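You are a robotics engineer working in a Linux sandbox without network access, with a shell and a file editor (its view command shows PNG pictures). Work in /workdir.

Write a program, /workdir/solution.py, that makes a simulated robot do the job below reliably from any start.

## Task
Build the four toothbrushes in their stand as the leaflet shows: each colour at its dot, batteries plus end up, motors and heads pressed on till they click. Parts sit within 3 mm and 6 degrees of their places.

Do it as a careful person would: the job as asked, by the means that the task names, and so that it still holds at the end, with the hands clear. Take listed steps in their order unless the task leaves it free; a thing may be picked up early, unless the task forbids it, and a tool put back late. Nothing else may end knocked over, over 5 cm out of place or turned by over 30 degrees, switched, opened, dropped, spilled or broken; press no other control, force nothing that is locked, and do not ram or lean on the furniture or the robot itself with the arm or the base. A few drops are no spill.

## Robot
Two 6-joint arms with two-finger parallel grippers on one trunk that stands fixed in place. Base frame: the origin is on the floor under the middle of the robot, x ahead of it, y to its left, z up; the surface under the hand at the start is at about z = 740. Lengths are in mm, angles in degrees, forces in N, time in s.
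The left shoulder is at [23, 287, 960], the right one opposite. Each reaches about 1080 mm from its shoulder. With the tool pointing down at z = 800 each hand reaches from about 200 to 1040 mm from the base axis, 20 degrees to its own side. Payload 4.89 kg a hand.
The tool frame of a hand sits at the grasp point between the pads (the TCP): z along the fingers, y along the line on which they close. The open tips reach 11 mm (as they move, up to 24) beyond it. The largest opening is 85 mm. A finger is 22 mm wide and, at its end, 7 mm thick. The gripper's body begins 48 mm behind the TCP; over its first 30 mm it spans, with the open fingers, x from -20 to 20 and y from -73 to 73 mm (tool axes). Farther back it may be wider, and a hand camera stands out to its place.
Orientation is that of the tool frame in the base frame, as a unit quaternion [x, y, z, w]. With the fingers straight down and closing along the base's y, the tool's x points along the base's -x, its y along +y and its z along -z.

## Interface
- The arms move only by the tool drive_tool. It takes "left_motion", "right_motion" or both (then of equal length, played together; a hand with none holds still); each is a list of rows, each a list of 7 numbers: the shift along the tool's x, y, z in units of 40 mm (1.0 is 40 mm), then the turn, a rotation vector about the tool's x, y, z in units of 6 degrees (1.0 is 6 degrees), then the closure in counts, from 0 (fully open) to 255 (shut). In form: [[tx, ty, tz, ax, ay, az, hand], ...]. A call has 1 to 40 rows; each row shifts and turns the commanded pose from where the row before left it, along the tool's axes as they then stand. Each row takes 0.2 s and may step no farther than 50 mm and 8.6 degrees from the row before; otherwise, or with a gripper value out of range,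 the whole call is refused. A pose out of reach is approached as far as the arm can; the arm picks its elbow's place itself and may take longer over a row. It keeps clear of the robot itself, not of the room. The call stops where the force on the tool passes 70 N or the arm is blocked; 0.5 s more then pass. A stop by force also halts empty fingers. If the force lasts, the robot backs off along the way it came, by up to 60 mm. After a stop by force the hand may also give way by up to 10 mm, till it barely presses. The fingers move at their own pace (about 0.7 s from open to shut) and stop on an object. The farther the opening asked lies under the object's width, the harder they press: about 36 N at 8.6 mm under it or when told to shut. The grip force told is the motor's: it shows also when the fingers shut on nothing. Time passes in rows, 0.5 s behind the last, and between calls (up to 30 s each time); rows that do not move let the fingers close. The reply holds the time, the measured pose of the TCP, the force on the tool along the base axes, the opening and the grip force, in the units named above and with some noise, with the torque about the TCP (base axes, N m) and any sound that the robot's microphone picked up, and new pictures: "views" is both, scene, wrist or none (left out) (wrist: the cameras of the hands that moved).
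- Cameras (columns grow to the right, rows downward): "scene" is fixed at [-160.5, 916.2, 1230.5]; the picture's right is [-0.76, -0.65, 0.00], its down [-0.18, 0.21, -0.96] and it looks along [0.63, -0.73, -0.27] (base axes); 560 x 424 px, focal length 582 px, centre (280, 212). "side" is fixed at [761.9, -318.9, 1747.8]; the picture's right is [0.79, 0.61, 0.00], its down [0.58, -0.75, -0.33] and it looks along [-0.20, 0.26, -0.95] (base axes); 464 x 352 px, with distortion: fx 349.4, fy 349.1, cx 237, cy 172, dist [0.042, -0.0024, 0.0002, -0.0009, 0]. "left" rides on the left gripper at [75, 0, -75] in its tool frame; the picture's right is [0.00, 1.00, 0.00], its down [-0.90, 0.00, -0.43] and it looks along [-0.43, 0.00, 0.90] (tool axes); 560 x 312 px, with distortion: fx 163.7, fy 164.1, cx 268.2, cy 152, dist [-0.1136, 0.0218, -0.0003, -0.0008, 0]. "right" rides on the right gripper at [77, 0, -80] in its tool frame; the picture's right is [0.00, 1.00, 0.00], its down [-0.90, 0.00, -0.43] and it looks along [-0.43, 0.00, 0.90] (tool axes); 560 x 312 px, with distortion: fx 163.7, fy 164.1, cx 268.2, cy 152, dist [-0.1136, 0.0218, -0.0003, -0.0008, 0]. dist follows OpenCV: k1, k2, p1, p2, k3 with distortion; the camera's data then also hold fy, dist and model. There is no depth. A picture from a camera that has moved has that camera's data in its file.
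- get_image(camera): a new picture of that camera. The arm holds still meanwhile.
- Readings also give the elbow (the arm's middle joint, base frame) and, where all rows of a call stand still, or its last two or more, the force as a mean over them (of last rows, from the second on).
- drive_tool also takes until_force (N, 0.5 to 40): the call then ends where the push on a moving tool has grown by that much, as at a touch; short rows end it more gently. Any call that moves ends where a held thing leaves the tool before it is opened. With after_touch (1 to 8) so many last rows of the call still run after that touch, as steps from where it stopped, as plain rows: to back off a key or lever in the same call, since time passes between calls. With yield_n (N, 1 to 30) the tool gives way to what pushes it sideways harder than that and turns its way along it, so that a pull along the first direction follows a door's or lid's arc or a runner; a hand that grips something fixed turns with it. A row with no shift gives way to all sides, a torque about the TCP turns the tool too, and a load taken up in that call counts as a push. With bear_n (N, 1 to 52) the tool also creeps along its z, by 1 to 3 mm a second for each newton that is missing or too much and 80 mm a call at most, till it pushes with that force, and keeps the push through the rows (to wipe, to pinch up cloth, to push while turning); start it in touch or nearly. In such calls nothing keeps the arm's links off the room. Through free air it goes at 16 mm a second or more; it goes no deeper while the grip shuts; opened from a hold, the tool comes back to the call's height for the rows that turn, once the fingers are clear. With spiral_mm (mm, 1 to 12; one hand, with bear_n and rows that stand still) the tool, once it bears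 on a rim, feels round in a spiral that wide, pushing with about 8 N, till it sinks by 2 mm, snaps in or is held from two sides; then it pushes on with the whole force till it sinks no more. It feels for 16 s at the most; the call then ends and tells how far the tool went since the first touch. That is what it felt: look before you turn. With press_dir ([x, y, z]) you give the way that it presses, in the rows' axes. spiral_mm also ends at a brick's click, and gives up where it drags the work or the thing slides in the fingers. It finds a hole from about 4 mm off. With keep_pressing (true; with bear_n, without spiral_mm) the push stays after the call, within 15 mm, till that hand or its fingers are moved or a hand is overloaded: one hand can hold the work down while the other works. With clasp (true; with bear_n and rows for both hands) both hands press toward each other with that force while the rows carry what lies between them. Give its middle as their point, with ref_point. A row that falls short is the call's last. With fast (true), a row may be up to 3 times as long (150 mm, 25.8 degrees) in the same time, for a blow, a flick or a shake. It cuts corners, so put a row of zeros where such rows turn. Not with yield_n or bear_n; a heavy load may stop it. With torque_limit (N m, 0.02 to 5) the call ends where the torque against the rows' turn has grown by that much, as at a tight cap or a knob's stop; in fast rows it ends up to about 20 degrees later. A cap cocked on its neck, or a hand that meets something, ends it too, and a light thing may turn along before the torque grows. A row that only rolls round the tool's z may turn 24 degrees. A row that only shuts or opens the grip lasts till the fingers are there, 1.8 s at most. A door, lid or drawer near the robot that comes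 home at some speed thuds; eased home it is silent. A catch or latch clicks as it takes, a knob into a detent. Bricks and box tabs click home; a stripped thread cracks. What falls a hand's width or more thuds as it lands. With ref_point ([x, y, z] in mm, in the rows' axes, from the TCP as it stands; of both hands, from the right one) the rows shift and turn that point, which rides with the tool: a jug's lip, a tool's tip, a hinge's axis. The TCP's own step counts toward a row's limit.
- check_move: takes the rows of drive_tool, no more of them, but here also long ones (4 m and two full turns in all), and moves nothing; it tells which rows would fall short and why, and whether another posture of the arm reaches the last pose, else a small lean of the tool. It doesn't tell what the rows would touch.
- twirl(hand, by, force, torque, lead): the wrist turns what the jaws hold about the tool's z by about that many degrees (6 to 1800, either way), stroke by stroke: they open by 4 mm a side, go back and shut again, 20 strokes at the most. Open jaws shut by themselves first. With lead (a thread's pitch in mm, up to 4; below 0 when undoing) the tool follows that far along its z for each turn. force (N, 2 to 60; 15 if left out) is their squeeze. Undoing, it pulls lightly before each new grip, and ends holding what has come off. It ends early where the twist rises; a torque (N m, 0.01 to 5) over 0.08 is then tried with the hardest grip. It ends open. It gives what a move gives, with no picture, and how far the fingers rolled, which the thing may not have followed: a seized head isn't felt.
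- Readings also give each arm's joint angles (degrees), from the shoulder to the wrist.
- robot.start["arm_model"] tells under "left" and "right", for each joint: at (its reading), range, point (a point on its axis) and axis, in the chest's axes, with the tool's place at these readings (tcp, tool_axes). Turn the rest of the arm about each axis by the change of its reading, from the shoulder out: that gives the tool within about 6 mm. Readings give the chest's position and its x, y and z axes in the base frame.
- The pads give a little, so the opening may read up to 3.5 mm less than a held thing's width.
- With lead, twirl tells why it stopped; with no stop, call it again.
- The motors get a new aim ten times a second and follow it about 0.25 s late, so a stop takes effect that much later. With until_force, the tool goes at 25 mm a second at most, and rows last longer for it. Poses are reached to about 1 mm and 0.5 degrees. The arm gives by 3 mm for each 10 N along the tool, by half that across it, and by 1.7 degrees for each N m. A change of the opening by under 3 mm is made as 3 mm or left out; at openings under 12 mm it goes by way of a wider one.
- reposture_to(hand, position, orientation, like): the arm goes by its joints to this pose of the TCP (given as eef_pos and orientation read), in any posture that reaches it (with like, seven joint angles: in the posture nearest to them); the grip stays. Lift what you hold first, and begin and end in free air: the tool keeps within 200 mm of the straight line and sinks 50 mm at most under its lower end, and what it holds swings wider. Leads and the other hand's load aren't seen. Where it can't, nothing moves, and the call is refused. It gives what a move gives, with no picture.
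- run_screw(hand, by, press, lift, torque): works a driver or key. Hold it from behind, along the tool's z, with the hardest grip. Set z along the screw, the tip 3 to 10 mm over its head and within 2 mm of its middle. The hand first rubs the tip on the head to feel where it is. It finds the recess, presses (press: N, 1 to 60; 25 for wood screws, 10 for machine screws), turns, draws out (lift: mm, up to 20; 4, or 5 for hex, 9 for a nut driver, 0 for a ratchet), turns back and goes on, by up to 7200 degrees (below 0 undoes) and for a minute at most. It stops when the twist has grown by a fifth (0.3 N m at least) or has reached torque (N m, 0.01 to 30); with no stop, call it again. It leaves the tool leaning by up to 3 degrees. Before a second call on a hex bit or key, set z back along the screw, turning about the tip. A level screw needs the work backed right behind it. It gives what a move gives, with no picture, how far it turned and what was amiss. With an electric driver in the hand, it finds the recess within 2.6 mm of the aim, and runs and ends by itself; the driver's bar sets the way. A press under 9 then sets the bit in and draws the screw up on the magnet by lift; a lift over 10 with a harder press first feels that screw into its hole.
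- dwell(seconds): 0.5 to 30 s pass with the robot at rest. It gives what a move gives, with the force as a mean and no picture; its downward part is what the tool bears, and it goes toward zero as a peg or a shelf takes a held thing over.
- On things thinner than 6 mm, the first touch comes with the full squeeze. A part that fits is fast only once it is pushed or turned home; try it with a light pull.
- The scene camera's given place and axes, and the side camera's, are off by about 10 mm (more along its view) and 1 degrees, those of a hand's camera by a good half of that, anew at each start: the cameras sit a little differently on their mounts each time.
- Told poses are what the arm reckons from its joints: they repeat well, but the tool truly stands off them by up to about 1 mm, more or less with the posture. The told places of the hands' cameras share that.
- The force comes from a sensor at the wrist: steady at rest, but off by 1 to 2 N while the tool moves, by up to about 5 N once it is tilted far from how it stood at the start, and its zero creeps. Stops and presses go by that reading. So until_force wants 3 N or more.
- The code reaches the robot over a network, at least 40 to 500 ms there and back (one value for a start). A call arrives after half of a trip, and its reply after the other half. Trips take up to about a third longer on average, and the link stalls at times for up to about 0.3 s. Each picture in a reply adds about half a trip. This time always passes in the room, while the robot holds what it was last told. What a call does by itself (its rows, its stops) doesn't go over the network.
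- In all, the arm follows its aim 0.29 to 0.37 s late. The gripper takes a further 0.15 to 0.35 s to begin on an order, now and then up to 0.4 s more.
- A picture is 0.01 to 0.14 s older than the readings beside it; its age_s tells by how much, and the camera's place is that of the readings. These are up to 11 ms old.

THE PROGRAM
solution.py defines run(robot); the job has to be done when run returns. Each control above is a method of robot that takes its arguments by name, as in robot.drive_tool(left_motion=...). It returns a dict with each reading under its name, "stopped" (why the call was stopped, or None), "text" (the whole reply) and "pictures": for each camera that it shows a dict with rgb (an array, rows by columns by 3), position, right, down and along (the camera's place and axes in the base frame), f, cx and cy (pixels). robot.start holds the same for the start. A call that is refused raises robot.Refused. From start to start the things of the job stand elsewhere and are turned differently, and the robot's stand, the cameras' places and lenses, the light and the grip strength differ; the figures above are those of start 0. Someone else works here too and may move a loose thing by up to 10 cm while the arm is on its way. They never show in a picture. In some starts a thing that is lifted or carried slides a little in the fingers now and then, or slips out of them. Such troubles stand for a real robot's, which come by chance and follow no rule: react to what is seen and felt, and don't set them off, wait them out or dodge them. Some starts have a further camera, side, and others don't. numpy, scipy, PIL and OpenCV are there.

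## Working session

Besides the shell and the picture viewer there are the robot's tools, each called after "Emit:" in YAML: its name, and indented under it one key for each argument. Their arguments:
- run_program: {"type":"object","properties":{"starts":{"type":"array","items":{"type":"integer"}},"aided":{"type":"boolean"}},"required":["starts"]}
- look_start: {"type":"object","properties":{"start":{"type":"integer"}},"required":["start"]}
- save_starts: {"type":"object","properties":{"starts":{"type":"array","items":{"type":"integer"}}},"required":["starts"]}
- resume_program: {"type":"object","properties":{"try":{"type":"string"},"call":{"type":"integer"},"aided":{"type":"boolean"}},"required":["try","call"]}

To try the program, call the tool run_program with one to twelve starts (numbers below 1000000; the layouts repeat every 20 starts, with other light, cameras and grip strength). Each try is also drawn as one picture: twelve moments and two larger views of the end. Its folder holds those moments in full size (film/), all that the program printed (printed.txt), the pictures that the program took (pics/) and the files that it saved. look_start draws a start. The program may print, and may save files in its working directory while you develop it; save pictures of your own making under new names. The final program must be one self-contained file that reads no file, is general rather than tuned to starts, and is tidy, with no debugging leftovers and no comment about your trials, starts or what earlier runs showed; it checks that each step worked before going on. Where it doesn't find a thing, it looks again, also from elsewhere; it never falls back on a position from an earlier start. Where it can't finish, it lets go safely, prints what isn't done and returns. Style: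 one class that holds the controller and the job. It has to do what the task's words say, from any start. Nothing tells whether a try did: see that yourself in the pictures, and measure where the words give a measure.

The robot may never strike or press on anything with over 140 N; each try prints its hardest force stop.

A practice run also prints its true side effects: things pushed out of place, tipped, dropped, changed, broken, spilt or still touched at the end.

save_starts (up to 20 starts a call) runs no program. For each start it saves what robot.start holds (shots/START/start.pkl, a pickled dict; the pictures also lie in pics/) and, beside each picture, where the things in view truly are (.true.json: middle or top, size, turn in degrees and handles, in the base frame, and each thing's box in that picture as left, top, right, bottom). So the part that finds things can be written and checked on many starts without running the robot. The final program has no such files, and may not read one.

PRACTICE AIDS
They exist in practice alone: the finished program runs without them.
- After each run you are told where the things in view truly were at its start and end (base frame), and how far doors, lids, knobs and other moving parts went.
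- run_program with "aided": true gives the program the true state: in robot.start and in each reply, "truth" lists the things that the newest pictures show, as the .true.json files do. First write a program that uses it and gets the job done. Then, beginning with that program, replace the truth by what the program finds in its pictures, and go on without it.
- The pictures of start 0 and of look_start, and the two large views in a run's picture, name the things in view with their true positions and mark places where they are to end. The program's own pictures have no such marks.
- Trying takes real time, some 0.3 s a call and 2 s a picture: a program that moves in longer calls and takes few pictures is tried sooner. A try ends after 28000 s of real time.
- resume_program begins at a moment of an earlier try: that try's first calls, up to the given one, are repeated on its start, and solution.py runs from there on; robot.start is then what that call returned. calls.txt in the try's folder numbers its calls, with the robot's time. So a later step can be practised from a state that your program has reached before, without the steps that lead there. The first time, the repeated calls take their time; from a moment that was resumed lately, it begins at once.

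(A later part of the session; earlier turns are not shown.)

```bash
cd /workdir && cat src/a_geom.py src/b_cam.py
```

```text
"""Build four toothbrushes in their stand: barrels, batteries, motors, heads.

Lengths are in mm and angles in degrees. Everything is reckoned in the bench frame: its origin lies
on the board under the middle of the stand's row of holes, x points away from the dots, z is up.
"""
from functools import lru_cache
from itertools import product
from types import SimpleNamespace as Record

import cv2
import numpy as np
from scipy import ndimage
from scipy.optimize import least_squares, linear_sum_assignment
from scipy.spatial.distance import cdist
from scipy.spatial.transform import Rotation

cv2.setNumThreads(1)

HANDS = ('left', 'right')
COLOURS = ('red', 'yellow', 'green', 'blue')
UP = np.array([0.0, 0.0, 1.0])

# The fixtures, as boxes: x from, x to, y from, y to, top.
TABLE_IN_BASE = 740.0
TABLE = (-250, 600, -615, 615, -12)
BOARD = (-198, 102, -350, 350, 0)
STAND = (-48, 32, -125, 125, 33)
RACKS = ((11, 43, -331, -148, 14), (6, 48, 144, 336, 14), (-124, -92, 149, 331, 14))
TRAY = (146, 430, 345, 625, 48)
FIXTURES = (TABLE, BOARD, STAND, TRAY) + RACKS
HOLES = np.array([[0.0, y, 8.0] for y in (90, 30, -30, -90)])
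DOTS = HOLES + [-32, 0, 25.6]
DOT_RADIUS = 6.8
# Every hole of the stand and the racks: x, y, floor, radius.
WELLS = ([(*hole, 12.6) for hole in HOLES] + [(27, -165 - 50 * k, 6, 7.7) for k in range(4)]
         + [(27, 165 + 50 * k, 4, 12.8) for k in range(4)] + [(-108, 165 + 50 * k, 4, 7.9) for k in range(4)])

# The leaflet leans back on its easel. Its two dark pictures are given across and up the sheet.
LEAFLET_WIDTH, LEAFLET_HEIGHT, LEAFLET_LEAN = 420, 297, 28
LEAFLET_PRINTS = (((-58.5, 48), (-192.5, 48), (-192.5, 92), (-58.5, 92)),
                  ((86, 50), (86, 36), (-29, 18), (-40, 32), (-40, 49), (70, 67)))

# The parts, turned about their axes: height, radius and the surface from there to the next point.
PROFILES = {
    'barrel': ((0, 0, 'plain'), (0, 7.6, 'paint'), (0, 11.85, 'paint'), (75, 11.85, 'paint'), (75, 7.6, 'plain'),
               (75, 0, '')),
    'battery': ((0, 0, 'paint'), (0, 7, 'paint'), (33, 7, 'metal'), (49, 7, 'metal'), (49, 0, '')),
    'motor': ((0, 0, 'plain'), (0, 7, 'white'), (8, 7, 'plain'), (8, 11.8, 'paint'), (17.5, 11.8, 'white'),
              (32, 11.8, 'white'), (42, 10, 'white'), (53, 7.4, 'plain'), (53, 1.7, 'metal'), (73, 1.7, 'plain'),
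              (73, 0, '')),
    'head': ((0, 0, 'plain'), (0, 6.2, 'paint'), (17, 6.1, 'paint'), (38, 3.2, 'paint'), (62, 2.9, 'tuft'),
             (63, 6.5, 'tuft'), (75.5, 6.5, 'tuft'), (75.5, 0, '')),
}
# Circles that show as edges: height, radius.
RIMS = {'barrel': ((0.6, 11.7), (74.4, 11.9)), 'battery': ((0.3, 6.9), (33, 7), (48.4, 6.6)),
        'motor': ((0, 6.5), (7.9, 11.8), (17.6, 11.6), (52.4, 7)), 'head': ((-0.4, 6.2),)}
BORE, OPEN_BORE = 7.6, 1.2
# The coloured marks that show a part's front, the button and the middle tufts: height, distance from the axis, radius.
MARKS = {'motor': (27, 12.2, 4.5), 'head': (69, 10.5, 3.5)}
SHADES = COLOURS + ('black', 'white')

# The steps in their order. top: the TCP's height on a standing part; sides: where a lying one may be taken;
# mouth: the height at which a part's foot enters its place; seat: the height of its foot when it is home.
KINDS = {
    'barrel': Record(width=23.4, top=70, sides=(40, 30, 50, 20), mouth=33, seat=8),
    'battery': Record(width=13.9, top=60, sides=(26, 20, 33), mouth=83, seat=48),
    'motor': Record(width=24.0, top=35, sides=(21, 26, 17), mouth=83, seat=75.5),
    'head': Record(width=12.5, top=67, sides=(16, 12), mouth=148.5, seat=128.5),
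}
FRONT = np.array([-1.0, 0.0, 0.0])
OPENINGS = ((0, 4.9, 18.3, 31.3, 45.2, 58.3, 72.5, 85.3), (255, 240, 200, 160, 120, 80, 40, 0))
CAMERA = np.array([76.0, 0.0, -77.0])
FAR = np.array([0.0, 0.0, -999.0])
FLOOR = 85
AREA = (-260, 260, -560, 560)
SEARCH_ORDER = ('barrel', 'head', 'motor', 'battery')
# Angles between the fingers and a part's axis in which it can be stood up, or else laid down elsewhere.
ERECTING, LAYING = (40, 52, 65), (90, 70, 110, 135)

# Places for the left hand; the right one's are their mirror images. In the base frame: parking and first looks.
PARKING = (400, 520, 1060)
LOOKOUTS = ((560, 190, 1020), (620, 0, 1020), (480, 60, 1060), (620, -120, 1040))
# Looks at the dots: yaw, pitch, roll, distance. Looks over the table: the camera's x and y, yaw.
DOT_LOOKS = ((0, 0, 0, 175), (0, 20, 0, 190), (0, -30, 0, 165), (-85, 0, 0, 175), (0, 0, -25, 175), (85, 0, 0, 175))
SURVEY = ((-60, 100, 80), (-40, 270, 80), (30, 400, 0), (60, 220, 0), (60, 40, 0), (-170, 60, 0), (-170, 230, 0),
          (-170, 400, 0))


# ---------------------------------------------------------------- geometry

def unit(v):
    return v / np.maximum(np.linalg.norm(v, axis=-1, keepdims=True), 1e-9)


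def turn(axis, degrees):
    return Rotation.from_rotvec(np.radians(degrees) * np.asarray(axis, float)).as_matrix()


def heading(degrees):
    a = np.radians(degrees)
    return np.stack([np.cos(a), np.sin(a), np.zeros_like(a)], -1)


def azimuth(v):
    return np.degrees(np.arctan2(v[1], v[0]))


def wrap(degrees):
    return (degrees + 180) % 360 - 180


def angle_between(a, b):
    return np.degrees(np.arccos(np.clip(np.dot(a, b), -1, 1)))


def swing(start, end, share=1.0):
    """The shortest turn, or a share of it, that takes one direction to another."""
    return turn(unit(np.cross(start, end)), share * angle_between(start, end))


def tool_axes(fingers, across):
    return np.column_stack([np.cross(across, fingers), across, fingers])


def turn_between(start, end):
    """The turn from one set of axes to another, as a rotation vector in the first."""
    return np.degrees(Rotation.from_matrix(start.T @ end).as_rotvec())


def rows_between(start, end, step):
    """Poses on the straight way from one pose to another, a row apart."""
    rotation = turn_between(start[1], end[1])
    count = int(np.ceil(max(np.linalg.norm(end[0] - start[0]) / step, np.linalg.norm(rotation) / 8.3, 1)))
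    return [(start[0] + t * (end[0] - start[0]), start[1] @ turn(rotation, t)) for t in np.arange(1, count + 1) / count]


def to_bench(calibration, place, axes):
    back = turn(UP, -calibration[9])
    return back @ (place - calibration[6:9]), back @ axes


def to_base(calibration, place, axes):
    forth = turn(UP, calibration[9])
    return forth @ place + calibration[6:9], forth @ axes


def attitude(yaw=0.0, pitch=0.0, roll=0.0):
    """Tool axes: fingers down and the camera towards -x, then turned; pitch > 0 lifts the camera."""
    return turn(UP, yaw) @ np.diag([-1.0, 1.0, -1.0]) @ turn([0, 1, 0], pitch) @ turn([1, 0, 0], roll)


# ---------------------------------------------------------------- cameras

def make_view(picture):
    """A picture with its lens and its told place in the base frame."""
    u, _, vt = np.linalg.svd(np.array([picture['right'], picture['down'], picture['along']]).T)
    place, axes = np.array(picture['position'], float), u @ vt
    return Record(rgb=picture['rgb'], told=(place, axes), p=place, R=axes,
                  focal=np.array([picture['f'], picture.get('fy', picture['f'])]),
                  centre=np.array([picture['cx'], picture['cy']]) - 0.5,
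                  dist=np.array(picture.get('dist', np.zeros(5)), float))


def place_view(view, calibration):
    """Put a view into the bench frame. calibration: the mount's shift and turn, the bench's origin and yaw."""
    p, R = view.told
    view.p, view.R = to_bench(calibration, p + R @ calibration[:3], R @ turn(calibration[3:6], 1))


def project(view, points):
    kind = points.dtype.type
    q = (points - view.p.astype(kind)) @ view.R.astype(kind)
    depth = np.maximum(q[..., 2], 1)
    x, y = np.clip(q[..., 0] / depth, -4, 4), np.clip(q[..., 1] / depth, -4, 4)
    k1, k2, p1, p2, k3 = view.dist.astype(kind)
    r2 = np.minimum(x * x + y * y, 7)
    gain = 1 + r2 * (k1 + r2 * (k2 + r2 * k3)) + 2 * (p1 * y + p2 * x)
    return np.stack([x * gain + p2 * r2, y * gain + p1 * r2], -1) * view.focal.astype(kind) + view.centre.astype(kind)


def sample(image, pixels):
    flat = np.ascontiguousarray(pixels, np.float32).reshape(-1, 2)
    rows = np.resize(flat, (len(flat) // 1024 + 1, 1024, 2))
    values = cv2.remap(image, rows, None, cv2.INTER_LINEAR, borderMode=cv2.BORDER_CONSTANT)
    return values.reshape((-1,) + image.shape[2:])[:len(flat)].reshape(pixels.shape[:-1] + image.shape[2:])


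def in_frame(view, pixels, border=4):
    size = np.array(view.rgb.shape[1::-1])
    return np.all((pixels > border) & (pixels < size - 1 - border), axis=-1)


def plane_grid(xs, ys, z):
    x, y = np.meshgrid(xs, ys, indexing='ij')
    return np.stack([x, y, np.full(x.shape, z)], -1).astype(np.float32)


def find_dots(view):
    """The four dots on the dark stand, in the base frame, from left to right, or None."""
    step = 1.5
    grid = plane_grid(np.arange(300, 1000, step), np.arange(-450, 450, step), TABLE_IN_BASE - TABLE[4] + DOTS[0, 2])
    image = sample(view.rgb, project(view, grid)).astype(np.float32)
    top, chroma = image.max(2), np.ptp(image, axis=2)
    response = cv2.GaussianBlur(chroma, (0, 0), 2) - cv2.GaussianBlur(chroma, (0, 0), 6)
    offset = np.hypot(*np.mgrid[-10:11, -10:11]) * step
    ring = ((offset > 10.5) & (offset < 14)).astype(np.float32)
    dark = cv2.filter2D(top, -1, ring / ring.sum()) < 0.8 * cv2.GaussianBlur(top, (0, 0), 1.5)
    even = cv2.dilate(chroma, ring.astype(np.uint8)) < 0.6 * cv2.GaussianBlur(chroma, (0, 0), 1.5)
    peaks = np.argwhere((response == ndimage.maximum_filter(response, 9)) & (response > 4) & dark & even)
    places = grid[tuple(peaks.T)].astype(float)
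    best, least = None, 7.0
    for first in places:
        for last in places:
            if abs(np.linalg.norm(first - last) - 180) < 32 and first[1] - last[1] > 100:
                gaps = np.linalg.norm(np.linspace(first, last, 4)[:, None] - places, axis=2)
                if gaps.min(1).max() < least:
                    best, least = places[gaps.argmin(1)], gaps.min(1).max()
    return best


def dot_centre(view, dot):
    """The pixel of the middle of a dot that lies near this place, or None where it isn't in plain view."""
    centre, offsets = np.array(dot, float), plane_grid(*[np.arange(-11.5, 11.6, 0.5)] * 2, 0)
    radius = np.linalg.norm(offsets, axis=2)
    for _ in range(3):
        pixels = project(view, centre + offsets)
        patch = sample(view.rgb.astype(np.float32), pixels)
        around = patch[(radius > 9.7) & (radius < 11.5)]
        contrast = patch[radius < 3.5].mean(0) - np.median(around, 0)
        share = (patch - np.median(around, 0)) @ contrast / max(contrast @ contrast, 1)
        weight = np.clip((share - 0.25) / 0.5, 0, 1) * (radius < 10)
        if not in_frame(view, pixels).all() or np.ptp(contrast) < 15 or weight.sum() < 1:
            return None
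        centre += (offsets * weight[..., None]).sum((0, 1)) / weight.sum()
    round_enough = 0.7 < weight.sum() / 4 / (np.pi * DOT_RADIUS ** 2) < 1.4
    alone = np.abs(share[(radius > 9.7) & (radius < 11.5)]).max() < 0.4
    return project(view, centre) if round_enough and alone else None


def dot_sightings(views):
    """The dots as near views that are already placed show them: (view, number of the dot, pixel)."""
    sightings = []
    for view, (k, dot) in product(views, enumerate(DOTS)):
        if np.linalg.norm(view.p - dot) < 260 and unit(view.p - dot)[2] > 0.55:
            pixel = dot_centre(view, dot)
            if pixel is not None and np.linalg.norm(pixel - project(view, dot)) < 2:
                sightings.append((view, k, pixel))
    return sightings


def adjust(sightings, calibration):
    """The calibration that best explains sightings of the dots, and the median miss in pixels."""
    def misses(x):
        out = []
        for view, k, pixel in sightings:
            place_view(view, x)
            out.append(project(view, DOTS[k]) - pixel)
        return np.concatenate(out + [x[:3] / 60, x[3:6] / 4])

    result = least_squares(misses, calibration, loss='soft_l1', f_scale=0.3, x_scale=[1, 1, 1, .3, .3, .3, 1, 1, 1, .3])
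    return result.x, float(np.median(np.abs(misses(result.x)[:-6])))
```

```bash
cd /workdir && cat src/c_solids.py
```

```text
# ---------------------------------------------------------------- solids

def ramp(value, low, high):
    return np.clip((value - low) / (high - low), 0, 1)


def within(box, points, border=0.0):
    x, y = points[..., 0], points[..., 1]
    return (x > box[0] - border) & (x < box[1] + border) & (y > box[2] - border) & (y < box[3] + border)


def square(centre, half):
    return centre[0] - half, centre[0] + half, centre[1] - half, centre[1] + half


def make_reliefs():
    """Height maps of the fixtures: as they surely bear a part, and widened for close work and for travel."""
    grid = plane_grid(np.arange(-300, 400), np.arange(-650, 650), 0)
    solid = np.full(grid.shape[:2], TABLE[4], np.float32)
    for box in FIXTURES:
        solid[within(box, grid)] = box[4]
    true = solid.copy()
    for x, y, floor, radius in WELLS:
        true[np.hypot(grid[..., 0] - x, grid[..., 1] - y) < radius] = floor
    return {'true': true, 'bearing': cv2.erode(true, np.ones((3, 3))),
            'close': cv2.dilate(solid, np.ones((5, 5))), 'wide': cv2.dilate(solid, np.ones((25, 25)))}


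def ground(points, relief='true'):
    """The height of the fixtures under these points."""
    heights = RELIEFS[relief]
    cells = np.clip(np.round(points[..., :2] + [300, 650]).astype(int), 0, np.array(heights.shape) - 1)
    return heights[cells[..., 0], cells[..., 1]]


def make_shape(kind):
    """Short rings that make up a part's surface."""
    profile, rings = PROFILES[kind], []
    for (s0, r0, surface), (s1, r1, _) in zip(profile, profile[1:]):
        length = np.hypot(s1 - s0, r1 - r0)
        count = int(np.ceil(length / 5))
        for t in (np.arange(count) + 0.5) / count:
            rings.append((s0 + t * (s1 - s0), r0 + t * (r1 - r0), (r0 - r1) / length, (s1 - s0) / length,
                          length / count, surface))
    s, r, endwise, outward, width, surface = map(np.array, zip(*rings))
    corners = np.array([point[:2] for point in profile], float)
    return Record(s=s, r=r, endwise=endwise, outward=outward, width=width, surface=surface, corners=corners,
                  length=corners[-1, 0], middle=np.average(s[surface == 'paint'], weights=r[surface == 'paint']))


RELIEFS = make_reliefs()
SHAPES = {kind: make_shape(kind) for kind in PROFILES}


def make_part(kind, colour, base, axis, facing=None):
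    """facing is the way that a motor's button or a head's bristles point, where that is known."""
    return Record(kind=kind, colour=colour, base=np.array(base, float), axis=unit(np.array(axis, float)), facing=facing)


def moved(part, place, axes):
    """A part that is given in a frame with this place and these axes, as seen from outside that frame."""
    facing = None if part.facing is None else axes @ part.facing
    return make_part(part.kind, part.colour, place + axes @ part.base, axes @ part.axis, facing)


def relative(part, place, axes):
    return moved(part, -axes.T @ place, axes.T)


def along(part, s):
    return part.base + np.multiply.outer(s, part.axis)


def middle(part):
    return along(part, SHAPES[part.kind].length / 2)


def tilt(part):
    return angle_between(part.axis, UP)


def radius_at(kind, s):
    corners = SHAPES[kind].corners
    return np.interp(s, corners[:, 0] + 1e-6 * np.arange(len(corners)), corners[:, 1], left=0, right=0)


def spokes(axis, degrees):
    """Directions square to an axis."""
    first = unit(np.cross(axis, UP if abs(axis[2]) < 0.7 else [0.0, 1.0, 0.0]))
    return heading(degrees)[..., :2] @ [first, np.cross(axis, first)]


def skin(part):
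    """Points all over a part."""
    shape = SHAPES[part.kind]
    s, r = np.r_[shape.s, shape.corners[:, 0]], np.r_[shape.r, shape.corners[:, 1]]
    points = (along(part, s)[:, None] + r[:, None, None] * spokes(part.axis, np.arange(0, 360, 30))).reshape(-1, 3)
    if part.kind == 'head':
        ways = spokes(part.axis, np.arange(0, 360, 30)) if part.facing is None else part.facing[None]
        tips = along(part, MARKS['head'][0] + np.array([-5, 5]))[:, None] + MARKS['head'][1] * ways
        points = np.vstack([points, tips.reshape(-1, 3)])
    return points


def depth_inside(part, points):
    s = (points - part.base) @ part.axis
    off = np.linalg.norm(points - along(part, s), axis=-1)
    return np.minimum(radius_at(part.kind, s) - off, np.minimum(s, SHAPES[part.kind].length - s))


def in_sight(eye, points, parts):
    """The share of points that neither the fixtures nor these parts hide from an eye."""
    lines = points[:, None] + unit(eye - points)[:, None] * np.arange(12, 120, 6)[:, None]
    hidden = lines[..., 2] < ground(lines)
    for part in parts:
        hidden |= depth_inside(part, lines) > -5
    return 1 - hidden.any(1).mean()


def height_over_ground(kind, bases, axes):
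    shape = SHAPES[kind]
    s, r = np.r_[shape.s, shape.corners[:, 0]][:, None], np.r_[shape.r, shape.corners[:, 1]][:, None]
    lowest = bases[:, None] + s * axes[:, None] + r * unit(axes * axes[:, 2:] - UP)[:, None]
    return (lowest[..., 2] - ground(lowest, 'bearing')).min(1)


def leaflet_frame(pose):
    """The middle of the leaflet's foot and its axes: into the sheet, across it and up it. pose: x, y, yaw."""
    return np.array([pose[0], pose[1], TABLE[4]]), turn(UP, pose[2]) @ turn([0, 1, 0], LEAFLET_LEAN)


def leaflet_gap(pose, points):
    foot, axes = leaflet_frame(pose)
    q = (points - foot) @ axes
    top = TABLE[4] + LEAFLET_HEIGHT * axes[2, 2]
    return np.maximum(np.maximum(-q[..., 0] - 3, np.abs(q[..., 1]) - LEAFLET_WIDTH / 2), points[..., 2] - top)


def finger_reach(opening):
    """How far the fingertips lie beyond the TCP."""
    return np.sqrt(57.15 ** 2 - (opening / 2 - 4.9) ** 2) - 32


def box_gap(points, low, high):
    outside = np.abs(points - (np.array(low) + high) / 2) - (np.array(high) - low) / 2
    return np.linalg.norm(np.maximum(outside, 0), axis=-1) + np.minimum(outside.max(-1), 0)


def gripper_gap(points, opening):
    """How far points, given in the tool frame, are from the gripper and its camera."""
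    x, y, back = np.abs(points[..., 0]), np.abs(points[..., 1]), -points[..., 2]
    tip, half = -finger_reach(opening), opening / 2
    outer = np.interp(back, [tip + 3, tip + 6, tip + 44, 66, 100, 110],
                      [half + 7.5, half + 13, half + 32, max(half + 32, 67), 69, 41])
    thick = np.interp(back, [tip + 35, tip + 40, 72, 80], [11, 20, 20, 40])
    parts = np.stack([x - thick, np.maximum(y - outer, np.minimum(half - y, 48 - back)), tip - back, back - 200], -1)
    body = np.linalg.norm(np.maximum(parts, 0), axis=-1) + np.minimum(parts.max(-1), 0)
    return np.minimum(body, np.minimum(box_gap(points, (52, -18, -128), (104, 18, -66)),
                                       box_gap(points, (-52, -20, -130), (60, 20, -80))))


@lru_cache(64)
def gripper_points(opening, step):
    """Points on the gripper's surface, in the tool frame."""
    lattice = np.stack(np.meshgrid(np.arange(-54, 108, step), np.arange(-76, 77, step),
                                   np.arange(finger_reach(opening), -180, -step)), -1).reshape(-1, 3)
    gap = gripper_gap(lattice, opening)
    shell = lattice[(gap > 0) & (gap <= step)]
    slope = np.stack([gripper_gap(shell + e, opening) - gripper_gap(shell - e, opening) for e in np.eye(3) / 2], -1)
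    shell -= unit(slope) * (gripper_gap(shell, opening) / np.maximum(np.linalg.norm(slope, axis=1), 1))[:, None]
    corners = np.stack(np.meshgrid([-11, -4, 4, 11], np.outer([-1, 1], opening / 2 + np.array([0, 7.5])).ravel(),
                                   finger_reach(opening)), -1).reshape(-1, 3)
    return np.vstack([corners, shell[np.abs(gripper_gap(shell, opening)) < 1]])


def make_arm(model, chest):
    """The lengths of an arm, which has a turret, two links in one plane and a wrist that is set off from it."""
    points, side = np.array(model['point']) + chest, np.array(model['axis'][1])
    tcp, fingers = np.array(model['tcp']) + chest, np.array(model['tool_axes'][2])
    hand = (tcp - points[5]) @ fingers
    wrist = tcp - hand * fingers

    def in_plane(a, b):
        return np.linalg.norm(np.cross(a - b, side))

    return Record(base=points[0], upper=in_plane(points[1], points[3]), fore=in_plane(points[3], points[4]),
                  link=in_plane(points[4], wrist), hand=hand, offset=(wrist - points[0]) @ side,
                  spin=model['range'][6][1] - 8)


def posture(arm, place, fingers):
    """An arm with its elbow up: the tool's y at zero spin and balls round its links; None out of reach."""
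    wrist = place - arm.hand * fingers
    radius = max(np.linalg.norm((wrist - arm.base)[:2]), 200)
    ahead = heading(azimuth(wrist - arm.base) - np.degrees(np.arcsin(arm.offset / radius)))
    side = np.array([-ahead[1], ahead[0], 0])
    link = unit(np.cross(fingers, side))
    knee = wrist - arm.link * link
    end = knee - arm.offset * side
    span = np.linalg.norm(end - arm.base)
    cramped = span < 220 or min(wrist[0], knee[0]) < arm.base[0] + 140
    if cramped or span > arm.upper + arm.fore - 8 or abs(fingers @ side) > 0.85:
        return None
    line = (end - arm.base) / span
    forward = (arm.upper ** 2 - arm.fore ** 2 + span ** 2) / (2 * span)
    elbow = arm.base + forward * line + np.sqrt(arm.upper ** 2 - forward ** 2) * np.cross(line, side)
    balls = np.vstack([np.linspace(wrist + 45 * fingers, wrist - 15 * fingers, 3), (wrist + knee) / 2,
                       np.linspace(knee + 0.15 * arm.offset * side, end - 0.15 * arm.offset * side, 6),
                       np.linspace(end, elbow, 8)[1:5]])
    return Record(across=np.cross(link, fingers), balls=balls, radius=46, stretch=span / (arm.upper + arm.fore))


def spin_of(stance, axes):
    """The angle of the wrist's last joint."""
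    return np.degrees(np.arctan2(np.cross(stance.across, axes[:, 1]) @ axes[:, 2], stance.across @ axes[:, 1]))


def way_out(axes):
    """Upwards in the plane of the fingers."""
    return unit(UP - axes[2, 1] * axes[:, 1])


def top_grasps(part):
    """Ways to take a part from its top end, as merit and pose. The pads keep off a button and bristles."""
    front = spokes(part.axis, 0.0) if part.facing is None else part.facing
    angles = {'motor': (-40, -30, -15, 0, 15, 30, 40), 'head': (0,)}.get(part.kind, range(-90, 90, 15))
    for angle, flip in product(angles, (0, 180)):
        across = turn(part.axis, angle + flip) @ np.cross(front, part.axis)
        yield 0.0, along(part, KINDS[part.kind].top), tool_axes(-part.axis, unit(across))


def side_grasps(part, slants):
    """Ways to take a part by its sides, the fingers at these angles to its axis, as merit and pose."""
    kind = KINDS[part.kind]
    if abs(part.axis[2]) > 0.85:
        sides = [(0, side) for side in spokes(part.axis, np.arange(0, 360, 30))]
    else:
        sides = [(roll, turn(part.axis, roll) @ unit(UP - part.axis[2] * part.axis)) for roll in (0, -14, 14, -28, 28)]
    for (rank, slant), (roll, side), flip in product(enumerate(slants), sides, (1, -1)):
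        fingers = -np.cos(np.radians(slant)) * part.axis - np.sin(np.radians(slant)) * side
        axes = tool_axes(fingers, flip * np.cross(part.axis, side))
        corner = finger_reach(kind.width) * fingers - 11 * np.sign(np.round(axes[:, 0] @ side, 3)) * axes[:, 0]
        for (order, s), bite in product(enumerate(kind.sides), (0.72, 0.5, 0.3)):
            if fingers[2] < -0.55:
                merit = 5 * (bite - 0.72) - 0.3 * rank - 0.15 * order - abs(roll) / 25
                yield merit, along(part, s) - bite * kind.width / 2 * side - corner, axes


def in_grip(part, place, axes):
    """A part in the tool frame, once the pads have centred it."""
    load = relative(part, place, axes)
    flat = np.array([1.0, 0.0, 1.0])
    load = moved(load, np.zeros(3), swing(load.axis, unit(load.axis * flat)))
    load.base = load.base * flat
    if part.kind == 'head' and part.facing is not None and load.axis[2] < -0.95:
        load.facing = np.sign(load.facing[0]) * np.cross(load.axis, [0.0, 1.0, 0.0])
    return load


def upright_pose(load, foot, yaw):
    """A pose of the tool in which its load stands on a point."""
    axes = swing(attitude(yaw) @ load.axis, UP) @ attitude(yaw)
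    return foot - axes @ load.base, axes


def lying_pose(load, spot, yaw):
    """A pose of the tool in which its load lies on a point."""
    axis = attitude(yaw) @ load.axis
    axes = swing(axis, unit(axis - axis[2] * UP)) @ attitude(yaw)
    return spot + KINDS[load.kind].width / 2 * UP - axes @ middle(load), axes
```

```bash
cd /workdir && cat src/d_find.py
```

```text
# ---------------------------------------------------------------- finding things

def pixel_rays(view):
    rows, columns = view.rgb.shape[:2]
    pixels = np.stack(np.meshgrid(np.arange(columns), np.arange(rows)), -1).reshape(-1, 1, 2).astype(np.float32)
    lens = np.array([[view.focal[0], 0, view.centre[0]], [0, view.focal[1], view.centre[1]], [0, 0, 1]])
    flat = cv2.undistortPointsIter(pixels, lens, view.dist, None, None, (cv2.TERM_CRITERIA_COUNT, 25, 0))
    return unit(np.dstack([flat.reshape(rows, columns, 2), np.ones((rows, columns))])).astype(np.float32)


def gripper_mask(view, place, axes, opening):
    """The pixels that the hand's own fingers cover."""
    points = gripper_points(round(opening), 3.0)
    points = points[(np.abs(points[:, 0]) < 22) & (points[:, 2] > -78)]
    pixels = project(view, place + points @ axes.T)
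    mask = np.zeros(view.rgb.shape[:2], np.uint8)
    for column, row in np.round(pixels[in_frame(view, pixels, -8)]).astype(int):
        cv2.circle(mask, (column, row), 6, 1, -1)
    return cv2.morphologyEx(mask, cv2.MORPH_CLOSE, np.ones((19, 19))).astype(bool)


def board_colour(views):
    patch = plane_grid(np.arange(-185, -60, 5), np.arange(-130, 140, 5), 0).reshape(-1, 3)
    pixels = [project(view, patch) for view in views]
    return np.median(np.vstack([sample(view.rgb, at)[in_frame(view, at) & (at[:, 1] < view.centre[1])]
                                for view, at in zip(views, pixels)]), 0)


def read_view(view, rays, covered, grey, leaflet):
    """Add to a view how far each pixel sees, and how much it speaks for (+) or against (-) each shade."""
    ways = rays @ view.R.T.astype(np.float32)
    eye = view.p.astype(np.float32)
    inverse = 1 / np.where(np.abs(ways) < 1e-6, 1e-6, ways)
    depth = np.full(ways.shape[:2], 2000, np.float32)
    for x0, x1, y0, y1, top in FIXTURES:
        a, b = (np.float32([x0, y0, -40]) - eye) * inverse, (np.float32([x1, y1, top]) - eye) * inverse
        low, high = np.minimum(a, b), np.maximum(a, b)
        near = np.maximum(np.maximum(low[..., 0], low[..., 1]), low[..., 2])
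        hit = (near > 0) & (near < np.minimum(np.minimum(high[..., 0], high[..., 1]), high[..., 2])) & (near < depth)
        depth[hit] = near[hit]
    hits = eye + ways * depth[..., None]
    busy = ~within(TABLE, hits, -3) | within(TRAY, hits, 12)
    if leaflet is not None:
        foot, axes = leaflet_frame(leaflet)
        reach = (foot - eye) @ axes[:, 0] / np.maximum(ways @ axes[:, 0], 1e-6)
        sheet = (reach > 0) & (reach < depth) & (leaflet_gap(leaflet, eye + ways * reach[..., None]) < 1)
        depth[sheet] = reach[sheet]
        busy |= sheet
    dots = within((DOTS[0, 0], DOTS[0, 0], DOTS[-1, 1], DOTS[0, 1]), hits, 10) & (hits[..., 2] > STAND[4] - 1)
    holes_and_walls = np.abs(hits[..., 2] - ground(hits + ways * 0.2)) > 0.6
    holes_and_walls = cv2.dilate(holes_and_walls.astype(np.uint8), np.ones((5, 5))).astype(bool)

    logs = np.log((cv2.GaussianBlur(view.rgb.astype(np.float32), (0, 0), 0.6) + 4) / np.float32(grey + 4))
    red, green, blue = np.moveaxis(logs, 2, 0)
    a, b, level = 0.866 * (red - green), (red + green) / 2 - blue, np.maximum(np.maximum(red, green), blue)
    dark, neutral = ramp(level, -0.3, -0.9), ramp(np.hypot(a, b), 0.42, 0.22)
    on_stand = within(STAND, hits, 2)
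    black = ramp(level + 0.5 * on_stand, -0.4, -0.85) * neutral
    black = cv2.morphologyEx(black.astype(np.float32), cv2.MORPH_CLOSE, np.ones((3, 3)))
    white = (0.5 * ramp(level, -0.7, -0.25) + 0.5 * ramp(level, -0.1, 0.45)) * neutral
    a, b = a * (1 + 0.8 * dark), b * (1 + 0.8 * dark)
    colours = np.stack([ramp(a - 0.4 * b, 0.14, 0.32) * ramp(a, 0.15, 0.3),
                        ramp(b - 2.4 * a, 0.15, 0.36) * ramp(b, 0.33, 0.52) * ramp(a + 0.1 * b, -0.15, -0.03),
                        ramp(-a, 0.1, 0.22) * ramp(b - 0.7 * a, 0.08, 0.22) * ramp(-a - 0.3 * b, -0.05, 0.1),
                        ramp(-0.5 * a - 0.87 * b, 0.2, 0.38) * ramp(np.abs(a - 0.58 * b), 0.3, 0.18)], -1)
    colours *= ramp(level, -2.0, -1.5)[..., None]
    shades = np.dstack([colours - (1 - colours) * (1 - 0.7 * dark * neutral)[..., None], 2 * black - 1, 2 * white - 1])
    for channels, doubtful in ((slice(0, 4), busy | dots), (slice(4, 5), busy | holes_and_walls)):
        shades[doubtful, channels] = np.minimum(shades[doubtful, channels], 0.3)
    view.shades = np.round(100 * shades).astype(np.int8)
    view.level = np.round(50 * (red + green + blue) / 3).clip(-127, 127).astype(np.int8)
    view.depth = np.where(covered, 0, depth).astype(np.int16)


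def dot_colours(views):
    """The colours of the dots, from left to right."""
    marks = sum(sample(view.shades[..., :4].astype(np.float32), project(view, DOTS)) for view in views)
    return [COLOURS[k] for k in linear_sum_assignment(-marks)[1]]


def look_up(view, points):
    """The pixels of points, as indices, and the points' distances; far away where they are out of the picture."""
    pixels = project(view, points)
    inside = in_frame(view, pixels, 1)
    cells = np.where(inside[..., None], pixels + 0.5, 0).astype(np.intp)
    offset = points - view.p.astype(points.dtype)
    return (cells[..., 1], cells[..., 0]), np.where(inside, np.sqrt(np.einsum('...i,...i', offset, offset)), 9999)


def behind(views, parts):
    """Copies of views in which these parts hide what lies behind them."""
    out = []
    for view in views:
        depth = view.depth.copy()
        for part in parts:
            points = skin(part)
            pixels = project(view, points)
            if in_frame(view, pixels).any():
                cover, hull = np.zeros(depth.shape, np.uint8), cv2.convexHull(np.round(pixels).astype(np.int32))
                cv2.polylines(cv2.fillConvexPoly(cover, hull, 1), [hull], True, 1, 4)
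                np.minimum(depth, int(np.linalg.norm(points - view.p, axis=1).min()) - 6, depth, where=cover > 0)
        out.append(Record(**{**vars(view), 'depth': depth}))
    return out


def visible(view, points):
    index, distance = look_up(view, points)
    return distance < view.depth[index] + 4


def evolve(score, start, mutate, rng, rounds, keep=10, brood=16):
    """Improve candidates (rows) by keeping the best and varying them less and less."""
    marks = score(start)
    for scale in np.geomspace(1, 0.12, rounds):
        best = np.argsort(-marks)[:keep]
        young = mutate(np.repeat(start[best], brood, 0), scale * rng.uniform(0.3, 1.3, (len(best) * brood, 1)))
        start, marks = np.vstack([start[best], young]), np.r_[marks[best], score(young)]
    return start[marks.argmax()], marks.max()


def find_leaflet(views, rng):
    """The leaflet's pose by its dark prints, and how well they match (up to 1)."""
    canvas = np.zeros((120, LEAFLET_WIDTH), np.uint8)
    for outline in LEAFLET_PRINTS:
        cv2.fillPoly(canvas, [np.int32(np.array(outline) + [LEAFLET_WIDTH / 2, 0])], 1)
    up, across = np.mgrid[6:110:6, 6:LEAFLET_WIDTH - 100:6].reshape(2, -1)
    dark = canvas[up, across].astype(bool)
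    weight = np.where(dark, -1 / dark.sum(), 1 / (~dark).sum())
    sheet = np.stack([0 * up, across - LEAFLET_WIDTH / 2, up], 1)

    def score(poses):
        points = np.float32([foot + sheet @ axes.T for foot, axes in map(leaflet_frame, poses)])
        total, count = 0, 1e-3
        for view in views:
            index, distance = look_up(view, points)
            seen = (distance < 420) & (view.depth[index] > 0)
            total, count = total + seen * np.clip(view.level[index] / 25 + 0.8, -1, 1), count + seen
        return (total / (count + 0.3)) @ weight / 2

    start = rng.uniform([150, -150, -20], [300, 150, 20], (700, 3))
    return evolve(score, start, lambda poses, scale: poses + scale * rng.normal(0, [8, 10, 3], poses.shape), rng, 8)


def match(kind, colour, bases, axes, view):
    """How well a view bears out these poses of a part (about 1 at best), and how much of its paint is in sight."""
    shape = SHAPES[kind]
    arc = np.radians([-56, -33, -11, 11, 33, 56])
    keep = np.isin(shape.surface, ('paint', 'white'))
    s, r, endwise, outward, width = (x[keep, None] for x in (shape.s, shape.r, shape.endwise, shape.outward, shape.width))
    arc = arc * np.where(outward > 0.5, 1, 2.68)
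    local = np.stack([s + 0 * arc, r * np.sin(arc), r * np.cos(arc)], -1).reshape(-1, 3).astype(np.float32)
    normals = np.stack([endwise + 0 * arc, outward * np.sin(arc), outward * np.cos(arc)], -1).reshape(-1, 3)
    painted = np.repeat(shape.surface[keep] == 'paint', arc.shape[1])
    area = np.ravel(r * width * np.gradient(arc, axis=1) * 2)
    area = area / (0.8 * area[painted].sum())

    offset = view.p - bases
    front = unit(offset - np.sum(offset * axes, 1, keepdims=True) * axes)
    frames = np.stack([axes, np.cross(axes, front), front], 1).astype(np.float32)
    index, distance = look_up(view, bases[:, None].astype(np.float32) + local @ frames)
    eye = np.einsum('nij,nj->ni', frames, offset)
    shown = np.maximum(eye @ normals.T - np.sum(normals * local, 1), 0) / distance * area
    shown *= distance < view.depth[index] + 4
    verdict = view.shades[index + (np.where(painted, SHADES.index(colour), SHADES.index('white')),)] / 100
    score = (shown * verdict) @ np.where(painted, 1, 0.12)

    edged = np.isin(shape.surface, ('white', 'metal')) & (shape.outward > 0.5)
    if edged.any():
        s, r = shape.s[edged], shape.r[edged]
        gap = np.maximum(1.5, 1.4 * np.linalg.norm(offset, axis=1).mean() / view.focal[0])
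        across = np.array([r + gap, np.maximum(r - gap, 0), -r - gap, np.minimum(gap - r, 0)])
        local = np.stack([s + 0 * across, across, 0 * across], -1).reshape(-1, 3).astype(np.float32)
        index, distance = look_up(view, bases[:, None].astype(np.float32) + local @ frames)
        seen = (distance < view.depth[index] + 6).reshape(len(bases), 2, 2, -1).all(2)
        level = view.level[index].reshape(len(bases), 2, 2, -1).astype(np.float32)
        edge = (ramp(np.abs(level[:, :, 0] - level[:, :, 1]), 0, 9) - 0.3) * seen
        score += (0.9 if kind == 'motor' else 0.4) * edge.mean((1, 2)) * eye[:, 2] / np.linalg.norm(eye, axis=1)
    return score, shown @ painted


def likeness(part, views, least=0.12):
    """How well views bear out a part where it is (about 1 at best); None where they don't see that place."""
    marks = np.array([match(part.kind, part.colour, part.base[None], part.axis[None], view) for view in views])
    score, shown = marks.sum((0, 2))
    return score / shown if shown > least else None


def spots(colour, views, area, leaflet):
    """Places in an area where views show this shade just over the ground, the best first."""
    step = 3
    grid = plane_grid(np.arange(area[0], area[1], step), np.arange(area[2], area[3], step), 0)
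    grid[..., 2] = ground(grid) + 9
    total, count = 0, 0
    for view in views:
        index, distance = look_up(view, grid)
        weight = (distance < view.depth[index] + 4) * (200 / np.maximum(distance, 150)) ** 3
        shade = cv2.dilate(view.shades[..., SHADES.index(colour)].clip(0).astype(np.uint8), np.ones((3, 3)))
        total, count = total + weight * shade[index] / 100, count + weight
    heat = cv2.GaussianBlur(np.float32(total / (count + 0.25)), (0, 0), 1.3)
    peaks = (heat == ndimage.maximum_filter(heat, 9)) & (heat > 0.12)
    peaks &= within(TABLE, grid) & ~within(TRAY, grid) & (leaflet_gap(leaflet, grid) > 0)
    return grid[peaks][np.argsort(-heat[peaks])].astype(float)


def best_pose(kind, colour, spot, views, rng, guess=None):
    """The pose of a part near a spot that fits the views best, and its likeness."""
    shape = SHAPES[kind]
    around = spot + np.array([[0, 0, 3], [10, 0, 8], [-10, 0, 8], [0, 10, 8], [0, -10, 8], [0, 0, 20]])
    worth = np.array([visible(view, around).mean() * 170 / max(np.linalg.norm(view.p - spot), 140) for view in views])
    chosen = [k for k in np.argsort(-worth)[:7] if worth[k] > 0.15]
    if not chosen:
        return None, -1

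    def score(poses):
        axes = poses[:, 3:]
        bases = poses[:, :3] - shape.middle * axes
        marks = sum(worth[k] * match(kind, colour, bases, axes, views[k])[0] for k in chosen) / worth[chosen].sum()
        return marks - 0.02 * np.maximum(np.abs(height_over_ground(kind, bases, axes)) - 1.5, 0)

    def mutate(poses, scale):
        axes = unit(poses[:, 3:] + scale * rng.normal(0, 0.14, (len(poses), 3)))
        upright = (np.abs(axes[:, 2]) > 0.95) & (rng.random(len(poses)) < 0.6)
        axes[upright] = np.sign(axes[upright, 2:]) * UP
        slide = scale * rng.normal(0, shape.middle / 5, (len(poses), 1)) * axes
        return np.c_[poses[:, :3] + slide + scale * rng.normal(0, 2.2, (len(poses), 3)), axes]

    results = []
    for count, lean, spread, scatter in ((400, 90, 9, 3.5), (130, 0, 0, 7), (30, 180, 0, 3.5)):
        lean = np.radians(lean + spread * rng.standard_t(3, (count, 1)))
        axes = np.sin(lean) * heading(rng.uniform(0, 360, count)) + np.cos(lean) * UP
        centres = spot + rng.normal(0, scatter, (count, 3)) + rng.uniform(-0.6, 0.6, (count, 1)) * shape.middle * axes
        centres[:, 2] -= height_over_ground(kind, centres - shape.middle * axes, axes)
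        results.append(evolve(score, np.c_[centres, axes], mutate, rng, 4, keep=8 if spread else 3, brood=12))
    pose = max(results, key=lambda result: result[1])[0]
    ends = [pose, pose * [1, 1, 1, -1, -1, -1]] + ([np.r_[along(guess, shape.middle), guess.axis]] if guess else [])
    results = [evolve(score, end[None], mutate, rng, 7, keep=5, brood=14) for end in ends]
    pose, mark = max(results, key=lambda result: result[1])
    return make_part(kind, colour, pose[:3] - shape.middle * pose[3:], pose[3:]), mark


def outline(part, view):
    """Points on the edges that a view sees of a part, with the edges' directions."""
    shape = SHAPES[part.kind]
    offset = view.p - part.base
    height = offset @ part.axis
    front = unit(offset - height * part.axis)
    side = np.cross(part.axis, front)
    points, ways = [], []
    keep = (shape.outward > 0.5) & (shape.surface != 'tuft')
    slope = np.repeat(-shape.endwise[keep] / shape.outward[keep], 2)
    shift = np.ravel(shape.width[keep, None] * [-0.25, 0.25])
    s, r = np.repeat(shape.s[keep], 2) + shift, np.repeat(shape.r[keep], 2) + shift * slope
    cos = (r + slope * (height - s)) / max(offset @ front, 1e-3)
    s, r, slope, cos = (x[np.abs(cos) < 0.9, None] for x in (s, r, slope, cos))
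    for sign in (-1, 1):
        spoke = cos * front + sign * np.sqrt(1 - cos ** 2) * side
        points.append(part.base + s * part.axis + r * spoke)
        ways.append(part.axis + slope * spoke)
    for s, r in RIMS[part.kind]:
        spoke = spokes(part.axis, np.linspace(0, 360, int(2.5 * r) + 4, endpoint=False))
        points.append(along(part, s) + r * spoke)
        ways.append(np.cross(part.axis, spoke))
    points, ways = np.vstack(points), np.vstack(ways)
    sight = points[:, None] + unit(view.p - points)[:, None] * np.array([1.5, 3, 6, 10, 15, 21, 28, 36, 46, 58])[:, None]
    free = (depth_inside(part, sight).max(1) < 0.15) & visible(view, points)
    return points[free], ways[free]


def edge_offsets(view, points, ways, span):
    """How far the picture's edges lie from points (in pixels), their weights, and pixels per mm of shift."""
    pixels = project(view, points)
    tangent = project(view, points + 0.1 * ways) - pixels
    normal = unit(tangent[:, ::-1] * [1, -1])
    steps = np.arange(-span - 1, span + 1.01, 0.5)
    strip = pixels[:, None, None] + normal[:, None, None] * steps[:, None] \
        + unit(tangent)[:, None, None] * np.array([-0.8, 0, 0.8])[:, None, None]
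    profile = ndimage.gaussian_filter1d(sample(view.rgb.astype(np.float32), strip).mean(1), 1.0, axis=1)
    slope = np.linalg.norm(profile[:, 2:] - profile[:, :-2], axis=2)
    peak = (slope[:, 1:-1] > slope[:, :-2]) & (slope[:, 1:-1] >= slope[:, 2:])
    appeal = peak * np.sqrt(slope[:, 1:-1]) * np.exp(-0.7 * (steps[2:-2] / span) ** 2)
    k, row = appeal.argmax(1), np.arange(len(points))
    before, top, after = slope[row, k], slope[row, k + 1], slope[row, k + 2]
    offsets = steps[k + 2] + 0.25 * (after - before) / np.maximum(2 * top - before - after, 1e-6)
    gains = np.stack([np.sum((project(view, points + 0.1 * e) - pixels) * normal, 1) for e in np.eye(3)], 1) / 0.1
    return offsets, ramp(top, 2, 12) * (appeal.max(1) > 0), gains


def fit_edges(part, views, shift=(9, 9, 9), lean=(20, 20, 20), frame=np.eye(3), spans=(3, 2.5, 2, 1.5, 1.5)):
    """Move a part onto its edges in the views. shift and lean tell how unsure its pose is, along frame's axes.

    Returns the part and the share of its edges that were met.
    """
    pivot, total, met = middle(part), np.zeros(6), 0.0
    stiffness = np.diag(0.6 / np.r_[shift, np.radians(lean)])
    fitted = part
    for span in spans:
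        rows = []
        for view in views:
            points, ways = outline(fitted, view)
            if len(points):
                offsets, weights, gains = edge_offsets(view, points, ways, span)
                rows.append(np.c_[gains @ frame, np.cross(points - middle(fitted), gains) @ frame, offsets, weights])
        if not rows:
            return part, 0.0
        rows, step = np.vstack(rows), np.zeros(6)
        for tolerance in (span / 2, span / 3, span / 4):
            weight = np.sqrt(rows[:, 7] / (1 + ((rows[:, 6] - rows[:, :6] @ step) / tolerance) ** 2) / 4)
            step = np.linalg.lstsq(np.vstack([rows[:, :6] * weight[:, None], stiffness]),
                                   np.r_[rows[:, 6] * weight, -stiffness @ total], rcond=None)[0]
        total += step
        met = np.mean((np.abs(rows[:, 6] - rows[:, :6] @ step) < 0.8) & (rows[:, 7] > 0))
        R = Rotation.from_rotvec(frame @ total[3:]).as_matrix()
        fitted = moved(part, pivot + frame @ total[:3] - R @ pivot, R)
    return fitted, met


def refine(part, views):
    """A resting part, fitted to its edges. One that is about upright on the ground is taken to stand on it."""
    part = fit_edges(part, views)[0]
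    upright = abs(part.axis[2]) > np.cos(np.radians(7))
    if upright:
        axis = np.sign(part.axis[2]) * UP
        part = make_part(part.kind, part.colour, middle(part) - SHAPES[part.kind].length / 2 * axis, axis, part.facing)
    for _ in range(2):
        gap = height_over_ground(part.kind, part.base[None], part.axis[None])[0]
        resting = abs(gap) < (12 if upright and part.kind == 'head' else 4 if upright else 2.5)
        part.base[2] -= gap * resting
        part = fit_edges(part, views, (9, 9, 0.03 if resting else 9), (1e-3 if upright else 1,) * 3, spans=(2, 1.5))[0]
    return part


def find_part(kind, colour, views, area, leaflet, rng):
    """The best match for a part in an area, or None; views have to hide the parts that are known."""
    results = [best_pose(kind, colour, spot, views, rng) for spot in spots(colour, views, area, leaflet)[:5]]
    for part, _ in sorted(results, key=lambda result: -result[1]):
        if part:
            near = sorted(views, key=lambda view: np.linalg.norm(view.p - middle(part)))[:7]
            part = refine(part, near)
            if is_there(part, near):
                return part
    return None


def is_there(part, views):
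    mark = likeness(part, views)
    least = -0.25 if part.kind == 'battery' and tilt(part) > 45 else 0.1
    return mark is not None and mark > least and fit_edges(part, views, spans=(1.5,))[1] > 0.58


def turned_over(part):
    return make_part(part.kind, part.colour, along(part, SHAPES[part.kind].length), -part.axis)


def bore_contrast(part, views):
    """How much darker the middle of a barrel's top end is than its rim; None where no view faces that end."""
    end, steps, weights = along(part, SHAPES['barrel'].length), [], []
    for view in views:
        sight = unit(view.p - end)
        across = unit(np.cross(part.axis, sight))
        ring = np.array([turn(part.axis, angle + side) @ across for side in (0, 180) for angle in range(-30, 31, 10)])
        rim, bore = end + (BORE + 1.5) * ring, end + np.vstack([2 * ring, 4.5 * ring])
        if sight @ part.axis > 0.4 and visible(view, np.vstack([rim, bore])).mean() > 0.8:
            outer, inner = (sample(view.level.astype(np.float32), project(view, points)) for points in (rim, bore))
            steps.append((np.median(outer.reshape(2, -1), 1).min() - np.median(inner)) / 50)
            weights.append((sight @ part.axis) ** 6)
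    return np.average(steps, weights=weights) if steps else None


def mark_way(part, views):
    """The way that a motor's button or a head's coloured tufts point, or None where they aren't seen."""
    height, radius, size = MARKS[part.kind]
    angles = np.arange(0, 360, 3)
    ways = spokes(part.axis, angles)
    patch = along(part, height + np.linspace(-0.8, 0.8, 9) * size)[:, None] + radius * ways
    total, count = 0, 0
    for view in views:
        weight = visible(view, patch) * ramp(np.sum(unit(view.p - patch) * ways, -1), 0.15, 0.7) ** 2
        shade = sample(view.shades[..., SHADES.index(part.colour)].astype(np.float32), project(view, patch))
        total, count = total + weight * ramp(shade, -50, 100), count + weight
    strength = (total / (count + 0.02)).mean(0)
    smooth = ndimage.uniform_filter1d(strength, 13, mode='wrap')
    if smooth.max() < 0.3:
        return None
    offsets = wrap(angles - angles[smooth.argmax()])
    return spokes(part.axis, angles[smooth.argmax()] + np.average(offsets, weights=strength * (np.abs(offsets) < 36)))


def locate(guess, views, rng, fitted):
    """A part that close views show near a guess, or None; and a side that has yet to be looked from, or None."""
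    part = guess
    if not fitted:
        part = best_pose(guess.kind, guess.colour, along(guess, SHAPES[guess.kind].middle), views, rng, guess)[0]
    part = part and refine(part, views)
    if not (part and is_there(part, views)):
        return None, None
    sides = [unit((view.p - part.base) * [1, 1, 0]) for view in views]
    if part.kind == 'barrel':
        part = part if part.axis @ guess.axis > 0 else turned_over(part)
        top, foot = bore_contrast(part, views), bore_contrast(turned_over(part), views)
        if top is None and foot is None:
            return part, unit(part.axis * [1, 1, 0]) * np.sign(part.axis @ (FRONT + sides[-1]))
        wrong = (OPEN_BORE if foot is None else foot) > (OPEN_BORE if top is None else top)
        return turned_over(part) if wrong else part, None
    if part.kind == 'head':
        part.facing = bristle_way(part, views)
    if part.kind == 'motor' and tilt(part) < 1:
        part.facing = button_way(part, views)
        if part.facing is None:
            return part, -unit(sum(sides))
        if max(side @ part.facing for side in sides) < 0.75:
            return part, part.facing
    return part, None


def has_moved(part, views):
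    fitted, met = fit_edges(part, views, (2, 2, 0.5), (1, 1, 1))
    return met < 0.5 or np.linalg.norm(middle(fitted) - middle(part)) > 2.5


def slid(part, view, axes, rng):
    return None
```

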